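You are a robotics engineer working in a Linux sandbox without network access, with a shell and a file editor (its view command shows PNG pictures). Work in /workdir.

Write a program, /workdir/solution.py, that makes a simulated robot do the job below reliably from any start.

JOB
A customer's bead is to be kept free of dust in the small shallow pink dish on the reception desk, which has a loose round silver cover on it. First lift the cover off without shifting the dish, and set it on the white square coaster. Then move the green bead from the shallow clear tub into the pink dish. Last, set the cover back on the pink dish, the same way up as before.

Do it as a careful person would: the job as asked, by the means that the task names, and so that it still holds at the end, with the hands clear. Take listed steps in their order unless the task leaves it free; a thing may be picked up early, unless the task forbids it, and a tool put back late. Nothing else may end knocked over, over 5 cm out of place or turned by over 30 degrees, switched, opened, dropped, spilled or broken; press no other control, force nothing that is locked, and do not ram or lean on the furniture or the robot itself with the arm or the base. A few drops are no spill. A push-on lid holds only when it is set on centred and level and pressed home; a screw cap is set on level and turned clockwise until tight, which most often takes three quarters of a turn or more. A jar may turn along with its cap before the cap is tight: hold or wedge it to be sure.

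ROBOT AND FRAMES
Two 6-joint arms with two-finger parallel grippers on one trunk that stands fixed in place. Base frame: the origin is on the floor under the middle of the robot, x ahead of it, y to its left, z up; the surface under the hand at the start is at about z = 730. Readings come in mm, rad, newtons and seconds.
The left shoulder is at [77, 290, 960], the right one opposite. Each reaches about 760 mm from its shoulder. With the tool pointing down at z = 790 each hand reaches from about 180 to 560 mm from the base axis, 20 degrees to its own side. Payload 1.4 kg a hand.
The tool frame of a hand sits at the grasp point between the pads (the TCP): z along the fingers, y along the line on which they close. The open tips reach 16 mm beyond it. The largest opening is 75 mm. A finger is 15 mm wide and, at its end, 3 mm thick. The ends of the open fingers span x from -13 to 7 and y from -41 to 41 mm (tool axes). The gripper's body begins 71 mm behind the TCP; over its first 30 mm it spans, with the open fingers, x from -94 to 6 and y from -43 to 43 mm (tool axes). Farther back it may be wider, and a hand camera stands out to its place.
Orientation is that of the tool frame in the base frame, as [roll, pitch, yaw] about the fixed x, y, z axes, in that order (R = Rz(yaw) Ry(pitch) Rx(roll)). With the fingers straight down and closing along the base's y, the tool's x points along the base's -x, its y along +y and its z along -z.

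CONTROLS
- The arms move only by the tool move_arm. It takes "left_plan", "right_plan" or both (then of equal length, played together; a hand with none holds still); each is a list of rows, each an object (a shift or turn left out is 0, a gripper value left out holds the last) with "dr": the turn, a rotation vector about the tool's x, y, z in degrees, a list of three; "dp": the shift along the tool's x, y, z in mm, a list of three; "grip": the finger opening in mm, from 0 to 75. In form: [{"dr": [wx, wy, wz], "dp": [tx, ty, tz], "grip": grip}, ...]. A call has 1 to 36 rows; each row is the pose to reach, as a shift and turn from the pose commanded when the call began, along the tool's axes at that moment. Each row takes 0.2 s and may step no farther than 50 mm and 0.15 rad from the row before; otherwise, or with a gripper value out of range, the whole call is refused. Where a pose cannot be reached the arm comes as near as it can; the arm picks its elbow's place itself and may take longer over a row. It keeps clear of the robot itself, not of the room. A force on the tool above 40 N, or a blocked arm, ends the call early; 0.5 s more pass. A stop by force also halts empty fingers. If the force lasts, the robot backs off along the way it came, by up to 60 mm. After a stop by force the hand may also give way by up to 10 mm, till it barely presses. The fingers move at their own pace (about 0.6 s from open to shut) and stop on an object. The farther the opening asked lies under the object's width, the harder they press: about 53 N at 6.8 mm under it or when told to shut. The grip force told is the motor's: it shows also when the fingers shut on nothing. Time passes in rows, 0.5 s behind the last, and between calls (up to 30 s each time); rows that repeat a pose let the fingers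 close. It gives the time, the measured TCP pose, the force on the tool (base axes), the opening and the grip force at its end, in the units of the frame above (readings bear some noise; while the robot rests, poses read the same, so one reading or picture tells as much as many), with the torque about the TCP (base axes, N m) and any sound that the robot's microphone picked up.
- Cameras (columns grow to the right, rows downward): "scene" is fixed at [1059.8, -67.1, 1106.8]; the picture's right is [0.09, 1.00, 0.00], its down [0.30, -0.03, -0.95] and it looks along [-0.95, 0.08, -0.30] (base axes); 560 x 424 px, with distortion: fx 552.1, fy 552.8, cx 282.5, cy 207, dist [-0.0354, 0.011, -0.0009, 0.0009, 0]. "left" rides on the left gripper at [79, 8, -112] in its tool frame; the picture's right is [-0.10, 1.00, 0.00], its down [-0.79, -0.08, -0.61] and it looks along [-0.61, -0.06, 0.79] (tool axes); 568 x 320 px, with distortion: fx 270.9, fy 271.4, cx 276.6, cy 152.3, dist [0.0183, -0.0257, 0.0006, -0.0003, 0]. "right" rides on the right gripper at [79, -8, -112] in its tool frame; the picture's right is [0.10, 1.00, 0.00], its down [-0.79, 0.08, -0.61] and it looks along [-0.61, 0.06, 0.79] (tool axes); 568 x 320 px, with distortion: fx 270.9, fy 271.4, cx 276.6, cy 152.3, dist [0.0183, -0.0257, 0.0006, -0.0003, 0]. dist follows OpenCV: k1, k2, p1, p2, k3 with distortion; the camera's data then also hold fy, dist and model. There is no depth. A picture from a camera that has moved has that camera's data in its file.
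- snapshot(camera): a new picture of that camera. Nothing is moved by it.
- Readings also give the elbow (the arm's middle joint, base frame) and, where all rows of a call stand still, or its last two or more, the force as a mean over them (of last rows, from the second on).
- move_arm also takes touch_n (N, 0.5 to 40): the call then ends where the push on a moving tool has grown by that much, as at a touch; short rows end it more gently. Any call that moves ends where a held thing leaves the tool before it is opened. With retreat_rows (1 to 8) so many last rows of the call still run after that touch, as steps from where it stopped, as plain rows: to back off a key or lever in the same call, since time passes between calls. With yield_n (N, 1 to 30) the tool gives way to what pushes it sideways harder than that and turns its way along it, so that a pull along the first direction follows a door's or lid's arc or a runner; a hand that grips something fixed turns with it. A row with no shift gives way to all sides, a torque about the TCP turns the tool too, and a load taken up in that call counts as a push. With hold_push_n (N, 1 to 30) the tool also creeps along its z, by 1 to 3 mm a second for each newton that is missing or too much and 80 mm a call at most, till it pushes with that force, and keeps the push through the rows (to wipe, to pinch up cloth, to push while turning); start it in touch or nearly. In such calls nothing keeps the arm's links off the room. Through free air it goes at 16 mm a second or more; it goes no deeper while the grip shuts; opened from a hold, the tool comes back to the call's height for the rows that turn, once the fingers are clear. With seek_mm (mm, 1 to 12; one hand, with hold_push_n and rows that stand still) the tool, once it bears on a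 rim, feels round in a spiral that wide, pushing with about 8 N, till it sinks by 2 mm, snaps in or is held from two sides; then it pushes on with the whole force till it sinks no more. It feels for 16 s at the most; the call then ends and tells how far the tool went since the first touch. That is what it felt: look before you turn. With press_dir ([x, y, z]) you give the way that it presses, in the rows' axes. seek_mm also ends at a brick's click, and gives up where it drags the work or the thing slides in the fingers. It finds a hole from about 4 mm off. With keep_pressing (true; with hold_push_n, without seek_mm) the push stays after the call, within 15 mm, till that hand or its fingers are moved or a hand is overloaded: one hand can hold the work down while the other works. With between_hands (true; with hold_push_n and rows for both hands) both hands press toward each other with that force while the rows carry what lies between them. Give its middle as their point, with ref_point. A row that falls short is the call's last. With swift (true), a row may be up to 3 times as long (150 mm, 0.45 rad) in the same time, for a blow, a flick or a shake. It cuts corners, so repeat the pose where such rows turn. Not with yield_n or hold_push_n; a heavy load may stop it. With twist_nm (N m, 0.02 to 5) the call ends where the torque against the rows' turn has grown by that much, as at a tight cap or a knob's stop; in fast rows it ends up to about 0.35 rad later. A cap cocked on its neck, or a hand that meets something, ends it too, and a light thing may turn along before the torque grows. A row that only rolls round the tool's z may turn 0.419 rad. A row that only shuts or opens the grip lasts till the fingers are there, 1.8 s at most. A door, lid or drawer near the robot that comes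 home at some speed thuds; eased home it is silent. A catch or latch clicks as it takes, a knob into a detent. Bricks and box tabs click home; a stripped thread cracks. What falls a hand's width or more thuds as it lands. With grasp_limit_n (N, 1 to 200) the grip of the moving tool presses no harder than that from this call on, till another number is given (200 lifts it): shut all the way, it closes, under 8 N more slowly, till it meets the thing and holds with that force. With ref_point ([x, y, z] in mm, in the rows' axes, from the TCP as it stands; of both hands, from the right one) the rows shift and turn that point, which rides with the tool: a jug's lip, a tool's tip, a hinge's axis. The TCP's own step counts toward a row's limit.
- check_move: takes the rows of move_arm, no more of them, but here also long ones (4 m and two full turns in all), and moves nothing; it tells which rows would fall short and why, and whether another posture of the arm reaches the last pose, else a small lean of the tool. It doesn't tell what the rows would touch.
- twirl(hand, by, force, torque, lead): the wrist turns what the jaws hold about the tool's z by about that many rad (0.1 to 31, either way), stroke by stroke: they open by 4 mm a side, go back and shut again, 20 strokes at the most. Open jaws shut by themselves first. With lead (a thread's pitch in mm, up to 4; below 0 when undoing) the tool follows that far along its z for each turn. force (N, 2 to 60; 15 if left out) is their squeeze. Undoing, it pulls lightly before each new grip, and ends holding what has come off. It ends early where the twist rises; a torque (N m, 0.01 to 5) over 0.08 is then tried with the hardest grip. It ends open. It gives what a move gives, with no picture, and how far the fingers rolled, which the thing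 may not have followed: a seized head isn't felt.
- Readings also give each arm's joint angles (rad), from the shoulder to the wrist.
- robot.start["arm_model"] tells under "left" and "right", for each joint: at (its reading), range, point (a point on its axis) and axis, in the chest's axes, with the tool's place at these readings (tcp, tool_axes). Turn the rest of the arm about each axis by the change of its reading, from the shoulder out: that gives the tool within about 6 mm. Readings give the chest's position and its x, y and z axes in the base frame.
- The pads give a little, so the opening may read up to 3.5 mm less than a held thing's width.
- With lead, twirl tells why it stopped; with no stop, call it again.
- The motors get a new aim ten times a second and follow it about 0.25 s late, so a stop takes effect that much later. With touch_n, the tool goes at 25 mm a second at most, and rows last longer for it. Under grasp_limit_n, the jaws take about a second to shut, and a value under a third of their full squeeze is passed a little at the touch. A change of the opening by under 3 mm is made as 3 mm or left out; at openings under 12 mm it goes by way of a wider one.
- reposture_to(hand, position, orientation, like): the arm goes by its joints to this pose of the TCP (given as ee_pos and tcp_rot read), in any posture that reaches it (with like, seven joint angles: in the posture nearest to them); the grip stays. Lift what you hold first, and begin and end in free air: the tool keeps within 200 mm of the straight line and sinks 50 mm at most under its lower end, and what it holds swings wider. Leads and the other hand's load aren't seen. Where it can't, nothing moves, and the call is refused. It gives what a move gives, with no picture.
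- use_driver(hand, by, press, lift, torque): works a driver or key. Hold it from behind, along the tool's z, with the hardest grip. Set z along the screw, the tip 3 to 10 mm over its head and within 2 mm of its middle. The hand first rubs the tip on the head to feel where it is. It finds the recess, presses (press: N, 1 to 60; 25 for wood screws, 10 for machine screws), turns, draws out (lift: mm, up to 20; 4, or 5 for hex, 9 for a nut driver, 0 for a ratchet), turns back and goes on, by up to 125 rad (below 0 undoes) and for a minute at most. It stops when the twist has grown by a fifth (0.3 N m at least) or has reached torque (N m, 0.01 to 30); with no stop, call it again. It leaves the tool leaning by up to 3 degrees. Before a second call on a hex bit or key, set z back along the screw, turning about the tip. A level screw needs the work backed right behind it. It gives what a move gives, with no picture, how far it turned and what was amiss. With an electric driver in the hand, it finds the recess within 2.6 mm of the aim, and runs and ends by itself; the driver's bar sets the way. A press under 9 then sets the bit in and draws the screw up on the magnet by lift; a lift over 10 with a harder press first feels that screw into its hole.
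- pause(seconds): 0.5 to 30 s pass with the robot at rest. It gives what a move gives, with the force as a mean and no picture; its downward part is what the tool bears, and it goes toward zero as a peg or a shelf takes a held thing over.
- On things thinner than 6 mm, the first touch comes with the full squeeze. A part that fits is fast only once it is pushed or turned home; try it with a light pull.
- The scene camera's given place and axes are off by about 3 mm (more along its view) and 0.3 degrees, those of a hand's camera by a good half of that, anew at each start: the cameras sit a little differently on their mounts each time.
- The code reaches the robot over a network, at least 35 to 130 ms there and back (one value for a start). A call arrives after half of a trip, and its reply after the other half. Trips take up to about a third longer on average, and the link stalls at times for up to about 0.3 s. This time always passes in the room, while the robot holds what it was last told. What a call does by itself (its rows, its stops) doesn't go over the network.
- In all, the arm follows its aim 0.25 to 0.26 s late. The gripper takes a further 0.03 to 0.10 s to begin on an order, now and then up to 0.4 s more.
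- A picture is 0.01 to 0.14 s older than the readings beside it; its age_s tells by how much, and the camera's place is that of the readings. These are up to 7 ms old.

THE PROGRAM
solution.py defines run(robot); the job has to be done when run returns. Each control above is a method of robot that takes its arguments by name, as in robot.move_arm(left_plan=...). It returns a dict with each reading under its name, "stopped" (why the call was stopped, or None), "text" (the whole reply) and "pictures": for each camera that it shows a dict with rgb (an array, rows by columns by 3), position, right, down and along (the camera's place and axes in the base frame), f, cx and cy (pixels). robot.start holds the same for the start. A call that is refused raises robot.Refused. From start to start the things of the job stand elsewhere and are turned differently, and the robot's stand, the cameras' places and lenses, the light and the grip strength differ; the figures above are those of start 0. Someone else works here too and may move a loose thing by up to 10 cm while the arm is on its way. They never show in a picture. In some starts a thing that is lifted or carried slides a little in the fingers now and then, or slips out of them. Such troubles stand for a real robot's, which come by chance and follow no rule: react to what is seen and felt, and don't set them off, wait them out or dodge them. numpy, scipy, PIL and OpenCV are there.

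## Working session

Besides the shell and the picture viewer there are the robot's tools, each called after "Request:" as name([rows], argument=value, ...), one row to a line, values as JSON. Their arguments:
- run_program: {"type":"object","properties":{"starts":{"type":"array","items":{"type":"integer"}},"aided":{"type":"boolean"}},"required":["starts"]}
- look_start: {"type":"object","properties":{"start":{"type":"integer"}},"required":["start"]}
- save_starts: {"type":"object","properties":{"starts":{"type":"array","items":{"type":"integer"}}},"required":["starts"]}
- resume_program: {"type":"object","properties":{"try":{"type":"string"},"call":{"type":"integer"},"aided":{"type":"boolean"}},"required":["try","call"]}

Start 0 reads:
t: 0.0
left_ee_pos: [307.2, 128.0, 982.7]
left_tcp_rot: [-3.136, -0.005, 3.138]
left_wrist_force: [-0.6, -0.1, 0.4]
left_torque: [-0.02, 0.0, 0.0]
left_opening: 75.0
left_grasp_force: 0.1
left_joint angles: [0.531, 0.255, 0.0, 1.527, 1.361, 1.564, 0.527]
left_elbow: [135.1, 256.2, 1216.0]
right_ee_pos: [311.5, -115.8, 944.0]
right_tcp_rot: [3.136, -0.002, -3.136]
right_wrist_force: [-0.1, -0.1, -0.1]
right_torque: [0.01, 0.02, -0.02]
right_opening: 75.0
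right_grasp_force: 0.0
right_joint angles: [0.555, 0.298, 0.0, 1.625, 1.218, 1.566, 0.55]
right_elbow: [142.9, -249.1, 1211.9]
chest position: [-0.1, -0.0, 960.1]
chest axes: [[1.0, -0.0002, 0.0], [0.0002, 1.0, 0.0], [0.0, 0.0, 1.0]]
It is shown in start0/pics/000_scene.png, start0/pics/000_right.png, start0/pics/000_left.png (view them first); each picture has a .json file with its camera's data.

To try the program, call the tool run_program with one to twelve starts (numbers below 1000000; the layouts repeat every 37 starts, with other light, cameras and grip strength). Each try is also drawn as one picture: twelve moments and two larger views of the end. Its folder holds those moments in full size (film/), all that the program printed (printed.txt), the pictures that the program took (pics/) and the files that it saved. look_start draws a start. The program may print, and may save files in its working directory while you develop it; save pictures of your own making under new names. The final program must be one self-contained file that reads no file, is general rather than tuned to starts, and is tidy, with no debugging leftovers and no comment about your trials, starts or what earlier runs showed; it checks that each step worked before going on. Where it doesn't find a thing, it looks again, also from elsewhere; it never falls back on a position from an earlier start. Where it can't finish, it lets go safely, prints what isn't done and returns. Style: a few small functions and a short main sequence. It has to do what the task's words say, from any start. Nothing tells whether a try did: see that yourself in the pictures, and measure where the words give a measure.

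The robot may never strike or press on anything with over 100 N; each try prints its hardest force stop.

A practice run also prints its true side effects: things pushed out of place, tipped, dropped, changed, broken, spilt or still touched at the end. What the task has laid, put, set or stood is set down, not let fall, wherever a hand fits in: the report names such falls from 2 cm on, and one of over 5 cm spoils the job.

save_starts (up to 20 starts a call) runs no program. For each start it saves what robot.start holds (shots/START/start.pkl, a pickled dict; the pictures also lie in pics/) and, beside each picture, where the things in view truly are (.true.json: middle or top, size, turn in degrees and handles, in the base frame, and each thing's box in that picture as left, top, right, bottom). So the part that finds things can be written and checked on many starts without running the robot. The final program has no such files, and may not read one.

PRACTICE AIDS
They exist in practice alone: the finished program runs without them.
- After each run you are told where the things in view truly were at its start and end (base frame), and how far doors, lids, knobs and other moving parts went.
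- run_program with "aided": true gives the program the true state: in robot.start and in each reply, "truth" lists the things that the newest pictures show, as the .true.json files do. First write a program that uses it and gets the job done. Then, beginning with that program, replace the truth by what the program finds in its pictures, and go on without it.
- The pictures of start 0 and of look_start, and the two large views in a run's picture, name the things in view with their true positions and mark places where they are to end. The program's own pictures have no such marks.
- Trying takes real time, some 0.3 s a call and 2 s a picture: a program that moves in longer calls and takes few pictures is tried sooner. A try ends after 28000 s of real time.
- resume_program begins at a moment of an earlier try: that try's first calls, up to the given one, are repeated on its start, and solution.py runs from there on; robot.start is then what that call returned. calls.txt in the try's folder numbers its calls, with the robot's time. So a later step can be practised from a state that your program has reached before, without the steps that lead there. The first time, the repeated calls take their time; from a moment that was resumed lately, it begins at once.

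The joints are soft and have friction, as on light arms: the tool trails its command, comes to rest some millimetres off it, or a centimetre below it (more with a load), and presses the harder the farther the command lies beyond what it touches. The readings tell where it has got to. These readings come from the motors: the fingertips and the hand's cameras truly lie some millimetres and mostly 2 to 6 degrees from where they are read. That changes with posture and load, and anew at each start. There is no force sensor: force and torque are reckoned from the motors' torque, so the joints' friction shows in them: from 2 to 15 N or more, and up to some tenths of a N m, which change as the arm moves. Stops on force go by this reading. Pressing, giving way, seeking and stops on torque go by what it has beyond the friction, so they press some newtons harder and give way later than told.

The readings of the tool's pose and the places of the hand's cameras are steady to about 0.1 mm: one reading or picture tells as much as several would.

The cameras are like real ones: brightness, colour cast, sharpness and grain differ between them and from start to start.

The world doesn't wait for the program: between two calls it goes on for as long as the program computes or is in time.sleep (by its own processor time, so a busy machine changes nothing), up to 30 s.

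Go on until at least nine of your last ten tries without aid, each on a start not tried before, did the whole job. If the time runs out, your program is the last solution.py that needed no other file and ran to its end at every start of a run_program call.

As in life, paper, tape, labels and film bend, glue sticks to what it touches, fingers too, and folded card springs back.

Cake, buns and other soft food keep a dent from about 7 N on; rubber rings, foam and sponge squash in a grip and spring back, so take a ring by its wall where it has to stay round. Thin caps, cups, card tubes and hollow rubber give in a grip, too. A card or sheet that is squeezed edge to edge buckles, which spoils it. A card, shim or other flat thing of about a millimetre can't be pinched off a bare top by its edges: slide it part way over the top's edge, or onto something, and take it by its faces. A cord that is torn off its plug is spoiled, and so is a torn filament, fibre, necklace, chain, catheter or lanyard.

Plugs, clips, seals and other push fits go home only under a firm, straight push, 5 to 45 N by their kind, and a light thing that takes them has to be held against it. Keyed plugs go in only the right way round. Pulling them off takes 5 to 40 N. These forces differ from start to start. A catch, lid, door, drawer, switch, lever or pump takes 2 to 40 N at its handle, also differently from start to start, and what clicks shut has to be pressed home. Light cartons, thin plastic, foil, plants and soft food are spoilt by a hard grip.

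```bash
cd /workdir; ls -laR . | head -50; cat start0/pics/*.json; nproc; python3 -c "import cv2, scipy, numpy; print(cv2.__version__, scipy.__version__, numpy.__version__)"
```

```text
.:
total 16
drwxr-xr-x  4 agent agent 4096 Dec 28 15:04 .
drwxr-xr-x 22 root  root  4096 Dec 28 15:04 ..
drwxr-xr-x  2 agent agent 4096 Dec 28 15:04 pics
drwxr-xr-x  3 agent agent 4096 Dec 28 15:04 start0

./pics:
total 8
drwxr-xr-x 2 agent agent 4096 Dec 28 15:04 .
drwxr-xr-x 4 agent agent 4096 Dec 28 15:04 ..

./start0:
total 12
drwxr-xr-x 3 agent agent 4096 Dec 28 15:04 .
drwxr-xr-x 4 agent agent 4096 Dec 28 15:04 ..
drwxr-xr-x 2 agent agent 4096 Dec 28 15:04 pics

./start0/pics:
total 840
drwxr-xr-x 2 agent agent   4096 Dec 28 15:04 .
drwxr-xr-x 3 agent agent   4096 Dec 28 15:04 ..
-rw-r--r-- 1 agent agent    275 Jan  1  1970 000_left.json
-rw-r--r-- 1 agent agent 263149 Jan  1  1970 000_left.png
-rw-r--r-- 1 agent agent    275 Jan  1  1970 000_right.json
-rw-r--r-- 1 agent agent 217230 Jan  1  1970 000_right.png
-rw-r--r-- 1 agent agent    274 Jan  1  1970 000_scene.json
-rw-r--r-- 1 agent agent 350538 Jan  1  1970 000_scene.png
{"position": [229.0, 136.4, 1096.6], "right": [0.0991, 0.9951, -0.006], "down": [0.7893, -0.075, 0.6095], "along": [0.6061, -0.0651, -0.7928], "f": 270.9, "cx": 276.6, "cy": 152.3, "fy": 271.4, "dist": [0.0183, -0.0257, 0.0006, -0.0003, 0], "model": "radial", "age_s": 0.024}{"position": [233.1, -125.2, 1057.3], "right": [-0.1037, 0.9946, 0.0054], "down": [0.787, 0.0787, 0.6119], "along": [0.6083, 0.0677, -0.7909], "f": 270.9, "cx": 276.6, "cy": 152.3, "fy": 271.4, "dist": [0.0183, -0.0257, 0.0006, -0.0003, 0], "model": "radial", "age_s": 0.018}{"position": [1059.8, -67.1, 1106.8], "right": [0.0873, 0.9962, 0.0], "down": [0.3013, -0.0264, -0.9532], "along": [-0.9495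, 0.0832, -0.3025], "f": 552.1, "cx": 282.5, "cy": 207.0, "fy": 552.8, "dist": [-0.0354, 0.011, -0.0009, 0.0009, 0], "model": "radial", "age_s": 0.024}2
4.12.0 1.16.1 2.3.5
```

View /workdir/start0/pics/000_scene.png

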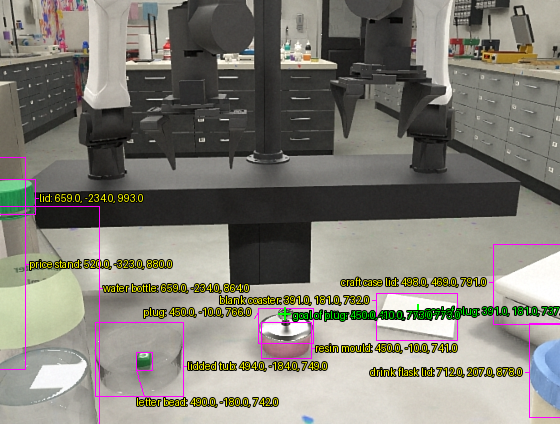

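View /workdir/start0/pics/000_right.png

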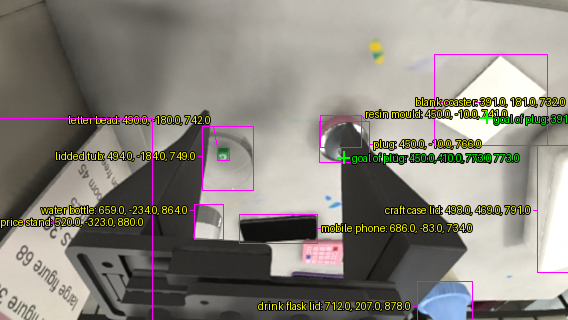

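View /workdir/start0/pics/000_left.png

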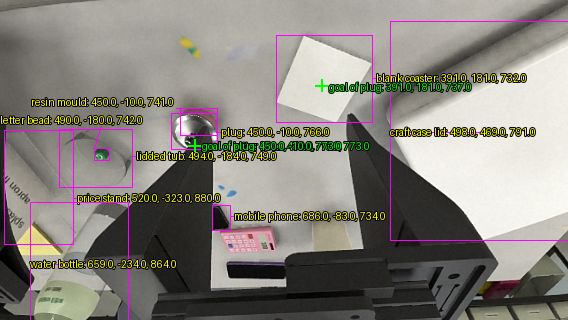

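Request:
save_starts(starts=[0,1,2,3,4,5,6,7,8,9,10,11,12,13,14,15,16,17,18,19])

```text
shots/0: start.pkl, pics/000_scene.true.json, pics/000_right.true.json, pics/000_left.true.json
shots/1: start.pkl, pics/000_scene.true.json, pics/000_right.true.json, pics/000_left.true.json
shots/2: start.pkl, pics/000_scene.true.json, pics/000_right.true.json, pics/000_left.true.json
shots/3: start.pkl, pics/000_scene.true.json, pics/000_right.true.json, pics/000_left.true.json
shots/4: start.pkl, pics/000_scene.true.json, pics/000_right.true.json, pics/000_left.true.json
shots/5: start.pkl, pics/000_scene.true.json, pics/000_right.true.json, pics/000_left.true.json
shots/6: start.pkl, pics/000_scene.true.json, pics/000_right.true.json, pics/000_left.true.json
shots/7: start.pkl, pics/000_scene.true.json, pics/000_right.true.json, pics/000_left.true.json
shots/8: start.pkl, pics/000_scene.true.json, pics/000_right.true.json, pics/000_left.true.json
shots/9: start.pkl, pics/000_scene.true.json, pics/000_right.true.json, pics/000_left.true.json
shots/10: start.pkl, pics/000_scene.true.json, pics/000_right.true.json, pics/000_left.true.json
shots/11: start.pkl, pics/000_scene.true.json, pics/000_right.true.json, pics/000_left.true.json
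shots/12: start.pkl, pics/000_scene.true.json, pics/000_right.true.json, pics/000_left.true.json
shots/13: start.pkl, pics/000_scene.true.json, pics/000_right.true.json, pics/000_left.true.json
shots/14: start.pkl, pics/000_scene.true.json, pics/000_right.true.json, pics/000_left.true.json
shots/15: start.pkl, pics/000_scene.true.json, pics/000_right.true.json, pics/000_left.true.json
shots/16: start.pkl, pics/000_scene.true.json, pics/000_right.true.json, pics/000_left.true.json
shots/17: start.pkl, pics/000_scene.true.json, pics/000_right.true.json, pics/000_left.true.json
shots/18: start.pkl, pics/000_scene.true.json, pics/000_right.true.json, pics/000_left.true.json
shots/19: start.pkl, pics/000_scene.true.json, pics/000_right.true.json, pics/000_left.true.json
```

```bash
cd /workdir; ls -R shots | head -30; cat shots/0/pics/*scene*.true.json
```

```text
shots:
0
1
10
11
12
13
14
15
16
17
18
19
2
3
4
5
6
7
8
9

shots/0:
pics
start.pkl

shots/0/pics:
000_left.json
000_left.png
000_left.true.json
{"time_s": 0.0, "things": [{"name": "plug", "centre": [450.0, -10.0, 766.0], "size": [68.0, 68.0, 27.0], "yaw": -90.0, "tilt": 0, "foot_top_z": [752.0, 779.0], "handles": [[450.0, -10.0, 775.0]], "box": [258, 308, 313, 343]}, {"name": "blank coaster", "centre": [391.0, 181.0, 732.0], "size": [100.0, 100.0, 4.0], "yaw": 66.0, "tilt": 0, "foot_top_z": [730.0, 734.0], "box": [376, 293, 457, 340]}, {"name": "letter bead", "centre": [490.0, -180.0, 742.0], "size": [16.0, 16.0, 16.0], "yaw": -90.0, "tilt": 0, "foot_top_z": [734.0, 750.0], "box": [136, 352, 152, 370]}, {"name": "resin mould", "centre": [450.0, -10.0, 741.0], "size": [64.0, 62.0, 22.0], "yaw": -90.0, "tilt": 0, "foot_top_z": [730.0, 752.0], "box": [261, 322, 311, 358]}, {"name": "lidded tub", "centre": [494.0, -184.0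, 749.0], "size": [98.0, 98.0, 37.0], "yaw": -90.0, "tilt": 0, "foot_top_z": [730.0, 767.0], "box": [95, 322, 183, 396]}, {"name": "price stand", "centre": [520.0, -323.0, 880.0], "size": [150.0, 60.0, 300.0], "yaw": -178.0, "tilt": 0, "foot_top_z": [730.0, 1030.0], "box": [-9, 157, 25, 369]}, {"name": "lid", "centre": [659.0, -234.0, 993.0], "size": [34.0, 34.0, 16.0], "yaw": -90.0, "tilt": 0, "foot_top_z": [985.0, 1001.0], "box": [-9, 179, 35, 214]}, {"name": "water bottle", "centre": [659.0, -234.0, 864.0], "size": [84.0, 84.0, 268.0], "yaw": -90.0, "tilt": 0, "foot_top_z": [730.0, 998.0], "box": [-9, 206, 99, 426]}, {"name": "drink flask lid", "centre": [712.0, 207.0, 878.0], "size": [88.0, 88.0, 80.0], "yaw": -90.0, "tilt": 0, "foot_top_z": [838.0, 918.0], "box": [529, 323, 574, 417]}, {"name": "mobile phone", "centre": [686.0, -83.0, 734.0], "size": [73.0, 152.0, 9.0], "yaw": 10.0, "tilt": 0, "foot_top_z": [730.0, 739.0]}, {"name": "craft case lid", "centre": [498.0, 469.0, 791.0], "handles": [[356.0, 380.0, 789.0]], "moves": "turns", "axis": [-0.53, 0.85, 0.0], "pivot": [644.0, 561.0, 781.0], "now": -0.0, "shut_open": [0.0, 115.0], "box": [493, 244, 575, 324]}]}
```

Request:
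save_starts(starts=[20,21,22,23,24,25,26,27,28,29,30,31,32,33,34,35,36,37,38,39])

```text
shots/20: start.pkl, pics/000_scene.true.json, pics/000_right.true.json, pics/000_left.true.json
shots/21: start.pkl, pics/000_scene.true.json, pics/000_right.true.json, pics/000_left.true.json
shots/22: start.pkl, pics/000_scene.true.json, pics/000_right.true.json, pics/000_left.true.json
shots/23: start.pkl, pics/000_scene.true.json, pics/000_right.true.json, pics/000_left.true.json
shots/24: start.pkl, pics/000_scene.true.json, pics/000_right.true.json, pics/000_left.true.json
shots/25: start.pkl, pics/000_scene.true.json, pics/000_right.true.json, pics/000_left.true.json
shots/26: start.pkl, pics/000_scene.true.json, pics/000_right.true.json, pics/000_left.true.json
shots/27: start.pkl, pics/000_scene.true.json, pics/000_right.true.json, pics/000_left.true.json
shots/28: start.pkl, pics/000_scene.true.json, pics/000_right.true.json, pics/000_left.true.json
shots/29: start.pkl, pics/000_scene.true.json, pics/000_right.true.json, pics/000_left.true.json
shots/30: start.pkl, pics/000_scene.true.json, pics/000_right.true.json, pics/000_left.true.json
shots/31: start.pkl, pics/000_scene.true.json, pics/000_right.true.json, pics/000_left.true.json
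shots/32: start.pkl, pics/000_scene.true.json, pics/000_right.true.json, pics/000_left.true.json
shots/33: start.pkl, pics/000_scene.true.json, pics/000_right.true.json, pics/000_left.true.json
shots/34: start.pkl, pics/000_scene.true.json, pics/000_right.true.json, pics/000_left.true.json
shots/35: start.pkl, pics/000_scene.true.json, pics/000_right.true.json, pics/000_left.true.json
shots/36: start.pkl, pics/000_scene.true.json, pics/000_right.true.json, pics/000_left.true.json
shots/37: start.pkl, pics/000_scene.true.json, pics/000_right.true.json, pics/000_left.true.json
shots/38: start.pkl, pics/000_scene.true.json, pics/000_right.true.json, pics/000_left.true.json
shots/39: start.pkl, pics/000_scene.true.json, pics/000_right.true.json, pics/000_left.true.json
```

```bash
cd /workdir; python3 -c "
import json,pickle
d=pickle.load(open('shots/0/start.pkl','rb'))
for k,v in d.items():
    if k=='pictures':
        for c,p in v.items(): print(c,{a:(b if a!='rgb' else b.shape) for a,b in p.items()})
    else: print(k,repr(v))
for s in range(20):
    T={}
    for c in ['scene','left','right']:
        for t in json.load(open(f'shots/{s}/pics/000_{c}.true.json'))['things']: T[t['name']]=t
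    print(s)
    for n in ['plug','resin mould','blank coaster','letter bead','lidded tub']:
        t=T.pop(n,None)
        if t: print('   ',n,t['centre'],t['size'],t['yaw'],t['foot_top_z'],t.get('handles'))
    print('    ',list(T))
"
```

```text
stopped None
text 't: 0.0\nleft_ee_pos: [307.2, 128.0, 982.7]\nleft_tcp_rot: [-3.136, -0.005, 3.138]\nleft_wrist_force: [-0.6, -0.1, 0.4]\nleft_torque: [-0.02, 0.0, 0.0]\nleft_opening: 75.0\nleft_grasp_force: 0.1\nleft_joint angles: [0.531, 0.255, 0.0, 1.527, 1.361, 1.564, 0.527]\nleft_elbow: [135.1, 256.2, 1216.0]\nright_ee_pos: [311.5, -115.8, 944.0]\nright_tcp_rot: [3.136, -0.002, -3.136]\nright_wrist_force: [-0.1, -0.1, -0.1]\nright_torque: [0.01, 0.02, -0.02]\nright_opening: 75.0\nright_grasp_force: 0.0\nright_joint angles: [0.555, 0.298, 0.0, 1.625, 1.218, 1.566, 0.55]\nright_elbow: [142.9, -249.1, 1211.9]\nchest position: [-0.1, -0.0, 960.1]\nchest axes: [[1.0, -0.0002, 0.0], [0.0002, 1.0, 0.0], [0.0, 0.0, 1.0]]'
t 0.0
left_ee_pos [307.2, 128.0, 982.7]
left_tcp_rot [-3.136, -0.005, 3.138]
left_wrist_force [-0.6, -0.1, 0.4]
left_torque [-0.02, 0.0, 0.0]
left_opening 75.0
left_grasp_force 0.1
left_joint angles [0.531, 0.255, 0.0, 1.527, 1.361, 1.564, 0.527]
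left_elbow [135.1, 256.2, 1216.0]
right_ee_pos [311.5, -115.8, 944.0]
right_tcp_rot [3.136, -0.002, -3.136]
right_wrist_force [-0.1, -0.1, -0.1]
right_torque [0.01, 0.02, -0.02]
right_opening 75.0
right_grasp_force 0.0
right_joint angles [0.555, 0.298, 0.0, 1.625, 1.218, 1.566, 0.55]
right_elbow [142.9, -249.1, 1211.9]
chest position [-0.1, -0.0, 960.1]
chest axes [[1.0, -0.0002, 0.0], [0.0002, 1.0, 0.0], [0.0, 0.0, 1.0]]
scene {'position': array([1059.8,  -67.1, 1106.8]), 'right': array([0.0873, 0.9962, 0.    ]), 'down': array([ 0.3013, -0.0264, -0.9532]), 'along': array([-0.9495,  0.0832, -0.3025]), 'f': 552.1, 'cx': 282.5, 'cy': 207.0, 'fy': 552.8, 'dist': array([-0.0354,  0.011 , -0.0009,  0.0009,  0.    ]), 'model': 'radial', 'age_s': 0.024, 'rgb': (424, 560, 3)}
right {'position': array([ 233.1, -125.2, 1057.3]), 'right': array([-0.1037,  0.9946,  0.0054]), 'down': array([0.787 , 0.0787, 0.6119]), 'along': array([ 0.6083,  0.0677, -0.7909]), 'f': 270.9, 'cx': 276.6, 'cy': 152.3, 'fy': 271.4, 'dist': array([ 0.0183, -0.0257,  0.0006, -0.0003,  0.    ]), 'model': 'radial', 'age_s': 0.018, 'rgb': (320, 568, 3)}
left {'position': array([ 229. ,  136.4, 1096.6]), 'right': array([ 0.0991,  0.9951, -0.006 ]), 'down': array([ 0.7893, -0.075 ,  0.6095]), 'along': array([ 0.6061, -0.0651, -0.7928]), 'f': 270.9, 'cx': 276.6, 'cy': 152.3, 'fy': 271.4, 'dist': array([ 0.0183, -0.0257,  0.0006, -0.0003,  0.    ]), 'model': 'radial', 'age_s': 0.024, 'rgb': (320, 568, 3)}
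arm_model {'left': {'at': [0.53058, 0.25429, 0.0, 1.52786, 1.36101, 1.56347, 0.52761], 'range': [[-2.58309, 3.01942], [-1.53589, 2.05949], [0.0, 0.0], [0.03491, 3.05433], [-1.53589, 1.53589], [0.03491, 3.10669], [-2.05949, 2.05949]], 'point': [[60.0, 300.0, -40.9], [77.2, 289.9, 0.0], [77.2, 289.9, 0.0], [134.5, 256.2, 255.5], [352.0, 128.6, 262.8], [386.0, 108.7, 188.7], [351.7, 128.5, 153.5]], 'axis': [[0.0, 0.0, -1.0], [0.5061, 0.8625, 0.0], [0.0, 0.0, 0.0], [0.5061, 0.8625, 0.0], [0.5061, 0.8625, 0.0], [0.8625, -0.5061, -0.0016], [0.0051, 0.0056, 1.0]], 'slides': [False, False, False, False, False, False, False], 'tcp': [307.0, 127.9, 22.7], 'tool_axes': [[-1.0, 0.003, 0.0051], [0.003, 1.0, -0.0056], [-0.0051, -0.0056, -1.0]]}, 'right': {'at': [0.55536, 0.29775, 0.0, 1.6249, 1.21789, 1.56539, 0.5503], 'range': [[-2.58309, 3.01942], [-1.53589, 2.05949], [0.0, 0.0], [0.03491, 3.05433], [-1.53589, 1.53589], [0.03491, 3.10669], [-2.05949, 2.05949]], 'point': [[60.0, -300.0, -40.9], [77.0, -289.4, 0.0], [77.0, -289.4, 0.0], [142.8, -248.6, 252.4], [355.8, -116.4, 224.3], [389.4, -95.6, 150.4], [355.8, -116.2, 115.0]], 'axis': [[0.0, 0.0, 1.0], [-0.5273, 0.8497, 0.0], [0.0, 0.0, 0.0], [-0.5273, 0.8497, 0.0], [-0.5273, 0.8497, 0.0], [-0.8497, -0.5273, -0.0012], [-0.0019, 0.0052, -1.0]], 'slides': [False, False, False, False, False, False, False], 'tcp': [311.5, -115.8, -15.9], 'tool_axes': [[-1.0, -0.0051, 0.0019], [-0.0051, 1.0, 0.0052], [-0.0019, 0.0052, -1.0]]}}
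0
    plug [450.0, -10.0, 766.0] [68.0, 68.0, 27.0] -90.0 [752.0, 779.0] [[450.0, -10.0, 775.0]]
    resin mould [450.0, -10.0, 741.0] [64.0, 62.0, 22.0] -90.0 [730.0, 752.0] None
    blank coaster [391.0, 181.0, 732.0] [100.0, 100.0, 4.0] 66.0 [730.0, 734.0] None
    letter bead [490.0, -180.0, 742.0] [16.0, 16.0, 16.0] -90.0 [734.0, 750.0] None
    lidded tub [494.0, -184.0, 749.0] [98.0, 98.0, 37.0] -90.0 [730.0, 767.0] None
     ['price stand', 'lid', 'water bottle', 'drink flask lid', 'mobile phone', 'craft case lid']
1
    plug [500.0, -10.0, 766.0] [68.0, 68.0, 27.0] -90.0 [752.0, 779.0] [[500.0, -10.0, 775.0]]
    resin mould [500.0, -10.0, 741.0] [64.0, 62.0, 22.0] -90.0 [730.0, 752.0] None
    blank coaster [477.0, 164.0, 732.0] [100.0, 100.0, 4.0] 5.0 [730.0, 734.0] None
    letter bead [540.0, -180.0, 742.0] [16.0, 16.0, 16.0] -90.0 [734.0, 750.0] None
    lidded tub [544.0, -184.0, 749.0] [98.0, 98.0, 37.0] -90.0 [730.0, 767.0] None
     ['price stand', 'craft case lid', 'craft case', 'drink flask lid', 'lid', 'drink flask', 'water bottle']
2
    plug [500.0, 40.0, 766.0] [68.0, 68.0, 27.0] -90.0 [752.0, 779.0] [[500.0, 40.0, 775.0]]
    resin mould [500.0, 40.0, 741.0] [64.0, 62.0, 22.0] -90.0 [730.0, 752.0] None
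    blank coaster [378.0, 244.0, 732.0] [100.0, 100.0, 4.0] 180.0 [730.0, 734.0] None
    letter bead [540.0, -130.0, 742.0] [16.0, 16.0, 16.0] -90.0 [734.0, 750.0] None
    lidded tub [544.0, -134.0, 749.0] [98.0, 98.0, 37.0] -90.0 [730.0, 767.0] None
     ['price stand', 'block frame']
3
    plug [500.0, -10.0, 766.0] [68.0, 68.0, 27.0] -90.0 [752.0, 779.0] [[500.0, -10.0, 775.0]]
    resin mould [500.0, -10.0, 741.0] [64.0, 62.0, 22.0] -90.0 [730.0, 752.0] None
    blank coaster [552.0, 128.0, 732.0] [100.0, 100.0, 4.0] -152.0 [730.0, 734.0] None
    letter bead [540.0, -180.0, 742.0] [16.0, 16.0, 16.0] -90.0 [734.0, 750.0] None
    lidded tub [544.0, -184.0, 749.0] [98.0, 98.0, 37.0] -90.0 [730.0, 767.0] None
     ['price stand', 'block frame', 'lid', 'water bottle']
4
    plug [450.0, -10.0, 766.0] [68.0, 68.0, 27.0] -90.0 [752.0, 779.0] [[450.0, -10.0, 775.0]]
    resin mould [450.0, -10.0, 741.0] [64.0, 62.0, 22.0] -90.0 [730.0, 752.0] None
    blank coaster [344.0, 102.0, 732.0] [100.0, 100.0, 4.0] -91.0 [730.0, 734.0] None
    letter bead [490.0, -180.0, 742.0] [16.0, 16.0, 16.0] -90.0 [734.0, 750.0] None
    lidded tub [494.0, -184.0, 749.0] [98.0, 98.0, 37.0] -90.0 [730.0, 767.0] None
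     ['price stand', 'lid', 'water bottle', 'block frame', 'mobile phone', 'drink flask lid', 'craft case lid']
5
    plug [450.0, -60.0, 766.0] [68.0, 68.0, 27.0] -90.0 [752.0, 779.0] [[450.0, -60.0, 775.0]]
    resin mould [450.0, -60.0, 741.0] [64.0, 62.0, 22.0] -90.0 [730.0, 752.0] None
    blank coaster [479.0, 101.0, 732.0] [100.0, 100.0, 4.0] 180.0 [730.0, 734.0] None
    letter bead [490.0, -230.0, 742.0] [16.0, 16.0, 16.0] -90.0 [734.0, 750.0] None
    lidded tub [494.0, -234.0, 749.0] [98.0, 98.0, 37.0] -90.0 [730.0, 767.0] None
     ['price stand', 'lid', 'drink flask lid', 'craft case lid', 'water bottle', 'craft case', 'drink flask']
6
    plug [450.0, -10.0, 766.0] [68.0, 68.0, 27.0] -90.0 [752.0, 779.0] [[450.0, -10.0, 775.0]]
    resin mould [450.0, -10.0, 741.0] [64.0, 62.0, 22.0] -90.0 [730.0, 752.0] None
    blank coaster [500.0, 122.0, 732.0] [100.0, 100.0, 4.0] 61.0 [730.0, 734.0] None
    letter bead [490.0, -180.0, 742.0] [16.0, 16.0, 16.0] -90.0 [734.0, 750.0] None
    lidded tub [494.0, -184.0, 749.0] [98.0, 98.0, 37.0] -90.0 [730.0, 767.0] None
     ['price stand', 'lid', 'water bottle', 'block frame', 'mobile phone', 'drink flask lid', 'craft case lid']
7
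    plug [500.0, 40.0, 766.0] [68.0, 68.0, 27.0] -90.0 [752.0, 779.0] [[500.0, 40.0, 775.0]]
    resin mould [500.0, 40.0, 741.0] [64.0, 62.0, 22.0] -90.0 [730.0, 752.0] None
    blank coaster [419.0, 234.0, 732.0] [100.0, 100.0, 4.0] -40.0 [730.0, 734.0] None
    letter bead [540.0, -130.0, 742.0] [16.0, 16.0, 16.0] -90.0 [734.0, 750.0] None
    lidded tub [544.0, -134.0, 749.0] [98.0, 98.0, 37.0] -90.0 [730.0, 767.0] None
     ['price stand', 'lid', 'water bottle']
8
    plug [450.0, -60.0, 766.0] [68.0, 68.0, 27.0] -90.0 [752.0, 779.0] [[450.0, -60.0, 775.0]]
    resin mould [450.0, -60.0, 741.0] [64.0, 62.0, 22.0] -90.0 [730.0, 752.0] None
    blank coaster [418.0, 122.0, 732.0] [100.0, 100.0, 4.0] 70.0 [730.0, 734.0] None
    letter bead [490.0, -230.0, 742.0] [16.0, 16.0, 16.0] -90.0 [734.0, 750.0] None
    lidded tub [494.0, -234.0, 749.0] [98.0, 98.0, 37.0] -90.0 [730.0, 767.0] None
     ['price stand', 'lid', 'drink flask lid', 'water bottle', 'craft case lid', 'craft case', 'drink flask']
9
    plug [550.0, -10.0, 766.0] [68.0, 68.0, 27.0] -90.0 [752.0, 779.0] [[550.0, -10.0, 775.0]]
    resin mould [550.0, -10.0, 741.0] [64.0, 62.0, 22.0] -90.0 [730.0, 752.0] None
    blank coaster [565.0, 134.0, 732.0] [100.0, 100.0, 4.0] 37.0 [730.0, 734.0] None
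    letter bead [590.0, -180.0, 742.0] [16.0, 16.0, 16.0] -90.0 [734.0, 750.0] None
    lidded tub [594.0, -184.0, 749.0] [98.0, 98.0, 37.0] -90.0 [730.0, 767.0] None
     ['price stand', 'lid', 'water bottle']
10
    plug [450.0, -60.0, 766.0] [68.0, 68.0, 27.0] -90.0 [752.0, 779.0] [[450.0, -60.0, 775.0]]
    resin mould [450.0, -60.0, 741.0] [64.0, 62.0, 22.0] -90.0 [730.0, 752.0] None
    blank coaster [361.0, 73.0, 732.0] [100.0, 100.0, 4.0] -98.0 [730.0, 734.0] None
    letter bead [490.0, -230.0, 742.0] [16.0, 16.0, 16.0] -90.0 [734.0, 750.0] None
    lidded tub [494.0, -234.0, 749.0] [98.0, 98.0, 37.0] -90.0 [730.0, 767.0] None
     ['price stand', 'lid', 'water bottle', 'block frame', 'drink flask lid', 'mobile phone', 'craft case lid', 'drink flask', 'craft case']
11
    plug [500.0, 40.0, 766.0] [68.0, 68.0, 27.0] -90.0 [752.0, 779.0] [[500.0, 40.0, 775.0]]
    resin mould [500.0, 40.0, 741.0] [64.0, 62.0, 22.0] -90.0 [730.0, 752.0] None
    blank coaster [482.0, 237.0, 732.0] [100.0, 100.0, 4.0] -31.0 [730.0, 734.0] None
    letter bead [540.0, -130.0, 742.0] [16.0, 16.0, 16.0] -90.0 [734.0, 750.0] None
    lidded tub [544.0, -134.0, 749.0] [98.0, 98.0, 37.0] -90.0 [730.0, 767.0] None
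     ['price stand', 'block frame', 'craft case lid', 'drink flask lid', 'craft case', 'drink flask']
12
    plug [500.0, -10.0, 766.0] [68.0, 68.0, 27.0] -90.0 [752.0, 779.0] [[500.0, -10.0, 775.0]]
    resin mould [500.0, -10.0, 741.0] [64.0, 62.0, 22.0] -90.0 [730.0, 752.0] None
    blank coaster [598.0, 156.0, 732.0] [100.0, 100.0, 4.0] -39.0 [730.0, 734.0] None
    letter bead [540.0, -180.0, 742.0] [16.0, 16.0, 16.0] -90.0 [734.0, 750.0] None
    lidded tub [544.0, -184.0, 749.0] [98.0, 98.0, 37.0] -90.0 [730.0, 767.0] None
     ['price stand', 'block frame', 'lid', 'water bottle']
13
    plug [500.0, 40.0, 766.0] [68.0, 68.0, 27.0] -90.0 [752.0, 779.0] [[500.0, 40.0, 775.0]]
    resin mould [500.0, 40.0, 741.0] [64.0, 62.0, 22.0] -90.0 [730.0, 752.0] None
    blank coaster [415.0, 175.0, 732.0] [100.0, 100.0, 4.0] -86.0 [730.0, 734.0] None
    letter bead [540.0, -130.0, 742.0] [16.0, 16.0, 16.0] -90.0 [734.0, 750.0] None
    lidded tub [544.0, -134.0, 749.0] [98.0, 98.0, 37.0] -90.0 [730.0, 767.0] None
     ['price stand', 'lid', 'drink flask lid', 'water bottle', 'craft case lid', 'drink flask']
14
    plug [450.0, -60.0, 766.0] [68.0, 68.0, 27.0] -90.0 [752.0, 779.0] [[450.0, -60.0, 775.0]]
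    resin mould [450.0, -60.0, 741.0] [64.0, 62.0, 22.0] -90.0 [730.0, 752.0] None
    blank coaster [495.0, 123.0, 732.0] [100.0, 100.0, 4.0] -98.0 [730.0, 734.0] None
    letter bead [490.0, -230.0, 742.0] [16.0, 16.0, 16.0] -90.0 [734.0, 750.0] None
    lidded tub [494.0, -234.0, 749.0] [98.0, 98.0, 37.0] -90.0 [730.0, 767.0] None
     ['price stand', 'lid', 'water bottle', 'block frame', 'mobile phone']
15
    plug [450.0, -10.0, 766.0] [68.0, 68.0, 27.0] -90.0 [752.0, 779.0] [[450.0, -10.0, 775.0]]
    resin mould [450.0, -10.0, 741.0] [64.0, 62.0, 22.0] -90.0 [730.0, 752.0] None
    blank coaster [346.0, 121.0, 732.0] [100.0, 100.0, 4.0] -15.0 [730.0, 734.0] None
    letter bead [490.0, -180.0, 742.0] [16.0, 16.0, 16.0] -90.0 [734.0, 750.0] None
    lidded tub [494.0, -184.0, 749.0] [98.0, 98.0, 37.0] -90.0 [730.0, 767.0] None
     ['price stand', 'water bottle', 'block frame', 'drink flask lid', 'craft case lid', 'mobile phone']
16
    plug [500.0, -60.0, 766.0] [68.0, 68.0, 27.0] -90.0 [752.0, 779.0] [[500.0, -60.0, 775.0]]
    resin mould [500.0, -60.0, 741.0] [64.0, 62.0, 22.0] -90.0 [730.0, 752.0] None
    blank coaster [414.0, 107.0, 732.0] [100.0, 100.0, 4.0] 120.0 [730.0, 734.0] None
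    letter bead [540.0, -230.0, 742.0] [16.0, 16.0, 16.0] -90.0 [734.0, 750.0] None
    lidded tub [544.0, -234.0, 749.0] [98.0, 98.0, 37.0] -90.0 [730.0, 767.0] None
     ['price stand', 'block frame', 'craft case lid', 'craft case']
17
    plug [450.0, -10.0, 766.0] [68.0, 68.0, 27.0] -90.0 [752.0, 779.0] [[450.0, -10.0, 775.0]]
    resin mould [450.0, -10.0, 741.0] [64.0, 62.0, 22.0] -90.0 [730.0, 752.0] None
    blank coaster [543.0, 171.0, 732.0] [100.0, 100.0, 4.0] -100.0 [730.0, 734.0] None
    letter bead [490.0, -180.0, 742.0] [16.0, 16.0, 16.0] -90.0 [734.0, 750.0] None
    lidded tub [494.0, -184.0, 749.0] [98.0, 98.0, 37.0] -90.0 [730.0, 767.0] None
     ['price stand', 'lid', 'water bottle', 'drink flask lid', 'craft case lid', 'drink flask', 'craft case', 'mobile phone']
18
    plug [450.0, -10.0, 766.0] [68.0, 68.0, 27.0] -90.0 [752.0, 779.0] [[450.0, -10.0, 775.0]]
    resin mould [450.0, -10.0, 741.0] [64.0, 62.0, 22.0] -90.0 [730.0, 752.0] None
    blank coaster [318.0, 105.0, 732.0] [100.0, 100.0, 4.0] -156.0 [730.0, 734.0] None
    letter bead [490.0, -180.0, 742.0] [16.0, 16.0, 16.0] -90.0 [734.0, 750.0] None
    lidded tub [494.0, -183.0, 749.0] [98.0, 98.0, 37.0] -90.0 [730.0, 767.0] None
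     ['price stand', 'block frame', 'drink flask lid', 'drink flask', 'craft case lid']
19
    plug [450.0, -10.0, 766.0] [68.0, 68.0, 27.0] -90.0 [752.0, 779.0] [[450.0, -10.0, 775.0]]
    resin mould [450.0, -10.0, 741.0] [64.0, 62.0, 22.0] -90.0 [730.0, 752.0] None
    blank coaster [450.0, 169.0, 732.0] [100.0, 100.0, 4.0] -138.0 [730.0, 734.0] None
    letter bead [490.0, -180.0, 742.0] [16.0, 16.0, 16.0] -90.0 [734.0, 750.0] None
    lidded tub [494.0, -184.0, 749.0] [98.0, 98.0, 37.0] -90.0 [730.0, 767.0] None
     ['price stand', 'lid', 'water bottle', 'mobile phone', 'craft case lid', 'drink flask lid']
```

```bash
cd /workdir; mkdir -p dev; python3 -c "
import json,pickle
for s in range(40):
    T={}
    for c in ['scene','left','right']:
        for t in json.load(open(f'shots/{s}/pics/000_{c}.true.json'))['things']: T[t['name']]=t
    d=pickle.load(open(f'shots/{s}/start.pkl','rb'))
    p=d['pictures']['scene']
    print(s,[ (T[n]['centre'][:2] if n in T else None) for n in ['resin mould','blank coaster','letter bead','price stand','water bottle','craft case lid']],p['position'],p['f'],p['rgb'].shape, d['right_ee_pos'],d['left_ee_pos'])
"
python3 -c "
import pickle,numpy as np,cv2
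for k in range(2):
  ims=[]
  for s in range(20*k,20*k+20):
    d=pickle.load(open(f'shots/{s}/start.pkl','rb'))
    im=d['pictures']['scene']['rgb'][:,:,::-1].copy()
    im=cv2.resize(im,(448,339))
    cv2.putText(im,str(s),(5,25),0,0.8,(0,0,255),2)
    ims.append(im)
  cv2.imwrite(f'dev/scenes{k}.png',np.vstack([np.hstack(ims[i*4:i*4+4]) for i in range(5)]))
"
```

```text
0 [[450.0, -10.0], [391.0, 181.0], [490.0, -180.0], [520.0, -323.0], [659.0, -234.0], [498.0, 469.0]] [1059.8  -67.1 1106.8] 552.1 (424, 560, 3) [311.5, -115.8, 944.0] [307.2, 128.0, 982.7]
1 [[500.0, -10.0], [477.0, 164.0], [540.0, -180.0], [570.0, -323.0], [709.0, -234.0], [548.0, 469.0]] [1100.     5.5 1151.5] 552.1 (424, 560, 3) [300.7, -145.8, 993.4] [356.9, 170.4, 944.3]
2 [[500.0, 40.0], [378.0, 244.0], [540.0, -130.0], [570.0, -273.0], None, None] [1094.   196.7 1075.9] 552.1 (424, 560, 3) [263.4, -73.7, 1004.9] [306.3, 131.3, 971.8]
3 [[500.0, -10.0], [552.0, 128.0], [540.0, -180.0], [570.0, -323.0], [709.0, -234.0], None] [1147.6  -24.1 1025.5] 526.8 (424, 560, 3) [301.7, -142.8, 989.3] [263.1, 75.9, 999.1]
4 [[450.0, -10.0], [344.0, 102.0], [490.0, -180.0], [520.0, -323.0], [659.0, -234.0], [498.0, 469.0]] [1021.9  105.1 1087.7] 552.1 (424, 560, 3) [367.6, -143.0, 944.6] [308.3, 125.8, 996.8]
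5 [[450.0, -60.0], [479.0, 101.0], [490.0, -230.0], [520.0, -373.0], [659.0, -284.0], [498.0, 419.0]] [1072.  -135.4 1081.6] 552.1 (424, 560, 3) [295.7, -153.3, 974.8] [320.6, 89.4, 944.9]
6 [[450.0, -10.0], [500.0, 122.0], [490.0, -180.0], [520.0, -323.0], [659.0, -234.0], [498.0, 469.0]] [1086.6    3.3 1070.4] 522.2 (424, 560, 3) [362.9, -154.1, 944.1] [316.6, 111.0, 991.8]
7 [[500.0, 40.0], [419.0, 234.0], [540.0, -130.0], [570.0, -273.0], [709.0, -184.0], None] [1103.    27.9 1122.7] 552.1 (424, 560, 3) [306.1, -131.2, 1014.4] [293.0, 160.8, 980.0]
8 [[450.0, -60.0], [418.0, 122.0], [490.0, -230.0], [520.0, -373.0], [659.0, -284.0], [498.0, 419.0]] [1064.3 -143.9 1085.7] 552.1 (424, 560, 3) [295.5, -155.1, 975.2] [320.3, 90.5, 944.7]
9 [[550.0, -10.0], [565.0, 134.0], [590.0, -180.0], [620.0, -323.0], [759.0, -234.0], None] [1152.8  -88.  1124. ] 552.0 (424, 560, 3) [365.5, -145.8, 943.8] [261.6, 76.4, 1002.6]
10 [[450.0, -60.0], [361.0, 73.0], [490.0, -230.0], [520.0, -373.0], [659.0, -284.0], [498.0, 419.0]] [1052.5    4.3 1032.1] 552.1 (424, 560, 3) [347.3, -187.0, 944.0] [326.7, 73.5, 944.0]
11 [[500.0, 40.0], [482.0, 237.0], [540.0, -130.0], [570.0, -273.0], None, [548.0, 519.0]] [ 954.5  535.9 1125.4] 552.1 (424, 560, 3) [258.8, -86.0, 1004.5] [346.0, 192.3, 943.6]
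12 [[500.0, -10.0], [598.0, 156.0], [540.0, -180.0], [570.0, -323.0], [709.0, -234.0], None] [1151.3   35.6 1138.5] 510.2 (424, 560, 3) [301.6, -143.2, 992.6] [253.5, 98.1, 1014.7]
13 [[500.0, 40.0], [415.0, 175.0], [540.0, -130.0], [570.0, -273.0], [709.0, -184.0], [548.0, 519.0]] [1062.  -147.8 1103. ] 537.6 (424, 560, 3) [316.5, -103.0, 980.5] [359.8, 161.6, 944.1]
14 [[450.0, -60.0], [495.0, 123.0], [490.0, -230.0], [520.0, -373.0], [659.0, -284.0], None] [ 869.1  478.  1120.6] 530.3 (424, 560, 3) [337.4, -203.0, 943.8] [266.7, 52.8, 990.8]
15 [[450.0, -10.0], [346.0, 121.0], [490.0, -180.0], [520.0, -323.0], [659.0, -234.0], [498.0, 469.0]] [1045.   117.8 1016.2] 552.1 (424, 560, 3) [311.9, -115.7, 975.9] [298.9, 148.1, 1009.9]
16 [[500.0, -60.0], [414.0, 107.0], [540.0, -230.0], [570.0, -373.0], None, [548.0, 419.0]] [1108.    57.3 1065.7] 552.1 (424, 560, 3) [288.3, -168.4, 1026.0] [316.3, 110.7, 944.1]
17 [[450.0, -10.0], [543.0, 171.0], [490.0, -180.0], [520.0, -323.0], [659.0, -234.0], [498.0, 469.0]] [1088.5  -46.2 1155.5] 528.8 (424, 560, 3) [348.7, -182.4, 943.8] [366.4, 146.9, 944.5]
18 [[450.0, -10.0], [318.0, 105.0], [490.0, -180.0], [520.0, -323.0], None, [498.0, 470.0]] [ 768.4  533.8 1163.2] 552.1 (424, 560, 3) [252.9, -103.4, 1014.2] [318.5, 99.0, 943.7]
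19 [[450.0, -10.0], [450.0, 169.0], [490.0, -180.0], [520.0, -323.0], [659.0, -234.0], [498.0, 469.0]] [1078.   -36.9 1113.6] 552.1 (424, 560, 3) [365.9, -145.9, 944.4] [296.3, 157.2, 996.6]
20 [[450.0, -10.0], [551.0, 79.0], [490.0, -180.0], [520.0, -323.0], [659.0, -234.0], [498.0, 469.0]] [1064.9  191.9 1096.3] 508.0 (424, 560, 3) [337.8, -204.0, 981.1] [366.4, 142.4, 943.8]
21 [[500.0, 40.0], [446.0, 200.0], [540.0, -130.0], [570.0, -273.0], None, [548.0, 519.0]] [1073.7 -106.  1136.7] 552.1 (424, 560, 3) [260.8, -77.4, 984.7] [351.8, 177.1, 944.0]
22 [[500.0, -10.0], [578.0, 130.0], [540.0, -180.0], [570.0, -323.0], [709.0, -234.0], None] [ 882.5  383.9 1338.5] 514.3 (424, 560, 3) [350.6, -180.3, 943.7] [321.5, 92.6, 943.9]
23 [[450.0, -60.0], [535.0, 79.0], [490.0, -230.0], [520.0, -373.0], [659.0, -284.0], None] [1031.5  150.4 1196.9] 510.8 (424, 560, 3) [340.5, -197.9, 970.6] [254.8, 95.3, 1011.1]
24 [[450.0, -10.0], [329.0, 81.0], [490.0, -180.0], [520.0, -323.0], [659.0, -234.0], None] [1037.   -36.2 1036.1] 552.1 (424, 560, 3) [353.6, -173.7, 944.2] [320.0, 90.6, 971.2]
25 [[450.0, -10.0], [336.0, 87.0], [490.0, -180.0], [520.0, -323.0], [659.0, -234.0], [498.0, 469.0]] [1015.   111.5 1100.8] 552.1 (424, 560, 3) [344.5, -192.7, 944.0] [309.3, 117.4, 944.1]
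26 [[450.0, -10.0], [518.0, 154.0], [490.0, -180.0], [520.0, -323.0], [659.0, -234.0], [498.0, 469.0]] [1058.1  -62.2 1174. ] 543.1 (424, 560, 3) [310.3, -123.9, 970.5] [359.7, 164.4, 944.5]
27 [[450.0, -60.0], [552.0, -16.0], [490.0, -230.0], [520.0, -373.0], [659.0, -284.0], [498.0, 419.0]] [1101.    59.8 1032.4] 517.7 (424, 560, 3) [291.6, -162.5, 982.5] [318.4, 96.7, 944.7]
28 [[450.0, -60.0], [407.0, 101.0], [490.0, -230.0], [520.0, -373.0], [659.0, -284.0], [498.0, 419.0]] [1059.7   -4.8 1104.8] 552.1 (424, 560, 3) [290.8, -162.6, 1005.7] [314.9, 114.1, 993.4]
29 [[450.0, -10.0], [356.0, 178.0], [490.0, -180.0], [520.0, -323.0], [659.0, -234.0], [498.0, 469.0]] [1062.6   80.7 1078. ] 552.1 (424, 560, 3) [297.9, -150.7, 977.5] [312.2, 121.5, 943.9]
30 [[450.0, -60.0], [485.0, 66.0], [490.0, -230.0], [520.0, -373.0], [659.0, -284.0], [498.0, 419.0]] [1.0796e+03 2.0000e-01 1.0609e+03] 533.0 (424, 560, 3) [394.3, -300.8, 943.5] [327.5, 73.0, 944.7]
31 [[450.0, -10.0], [332.0, 188.0], [490.0, -180.0], [520.0, -323.0], [659.0, -234.0], [498.0, 470.0]] [ 639.   662.6 1210.2] 552.1 (424, 560, 3) [315.2, -105.6, 944.5] [349.1, 184.1, 944.5]
32 [[450.0, -60.0], [324.0, 55.0], [490.0, -230.0], [520.0, -373.0], [659.0, -284.0], [498.0, 419.0]] [ 942.3  -93.9 1302.8] 552.1 (424, 560, 3) [294.4, -155.9, 1020.8] [327.5, 71.9, 944.2]
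33 [[450.0, -10.0], [362.0, 138.0], [490.0, -180.0], [520.0, -323.0], [659.0, -234.0], [498.0, 469.0]] [1126.1 -605.6 1350.6] 552.1 (424, 560, 3) [305.8, -132.8, 967.0] [360.8, 162.7, 944.3]
34 [[450.0, -60.0], [387.0, 124.0], [490.0, -230.0], [520.0, -373.0], [659.0, -284.0], [498.0, 419.0]] [ 926.4  158.2 1348.2] 552.1 (424, 560, 3) [331.5, -213.4, 993.1] [322.1, 91.3, 967.8]
35 [[450.0, -10.0], [334.0, 103.0], [490.0, -180.0], [520.0, -323.0], [659.0, -234.0], [498.0, 469.0]] [1032.3   -9.4 1039.3] 552.1 (424, 560, 3) [379.4, -233.4, 944.1] [322.5, 82.2, 945.1]
36 [[450.0, -10.0], [524.0, 143.0], [490.0, -180.0], [520.0, -323.0], [659.0, -234.0], [498.0, 469.0]] [1066.9 -177.5 1082.4] 541.9 (424, 560, 3) [296.3, -154.4, 985.8] [298.6, 151.6, 1007.7]
37 [[450.0, -10.0], [391.0, 181.0], [490.0, -180.0], [520.0, -323.0], [659.0, -234.0], None] [1059.1  154.1 1093.1] 552.1 (424, 560, 3) [310.8, -118.0, 972.0] [251.6, 102.7, 1010.1]
38 [[500.0, -10.0], [477.0, 164.0], [540.0, -180.0], [570.0, -323.0], [709.0, -234.0], [548.0, 469.0]] [1121.9    3.6 1067.2] 552.1 (424, 560, 3) [346.6, -188.6, 943.8] [366.4, 142.6, 943.9]
39 [[500.0, 40.0], [378.0, 244.0], [540.0, -130.0], [570.0, -273.0], [709.0, -184.0], [548.0, 520.0]] [1109.1   43.1 1051.8] 552.1 (424, 560, 3) [324.8, -92.5, 949.5] [370.7, 235.5, 944.1]
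```

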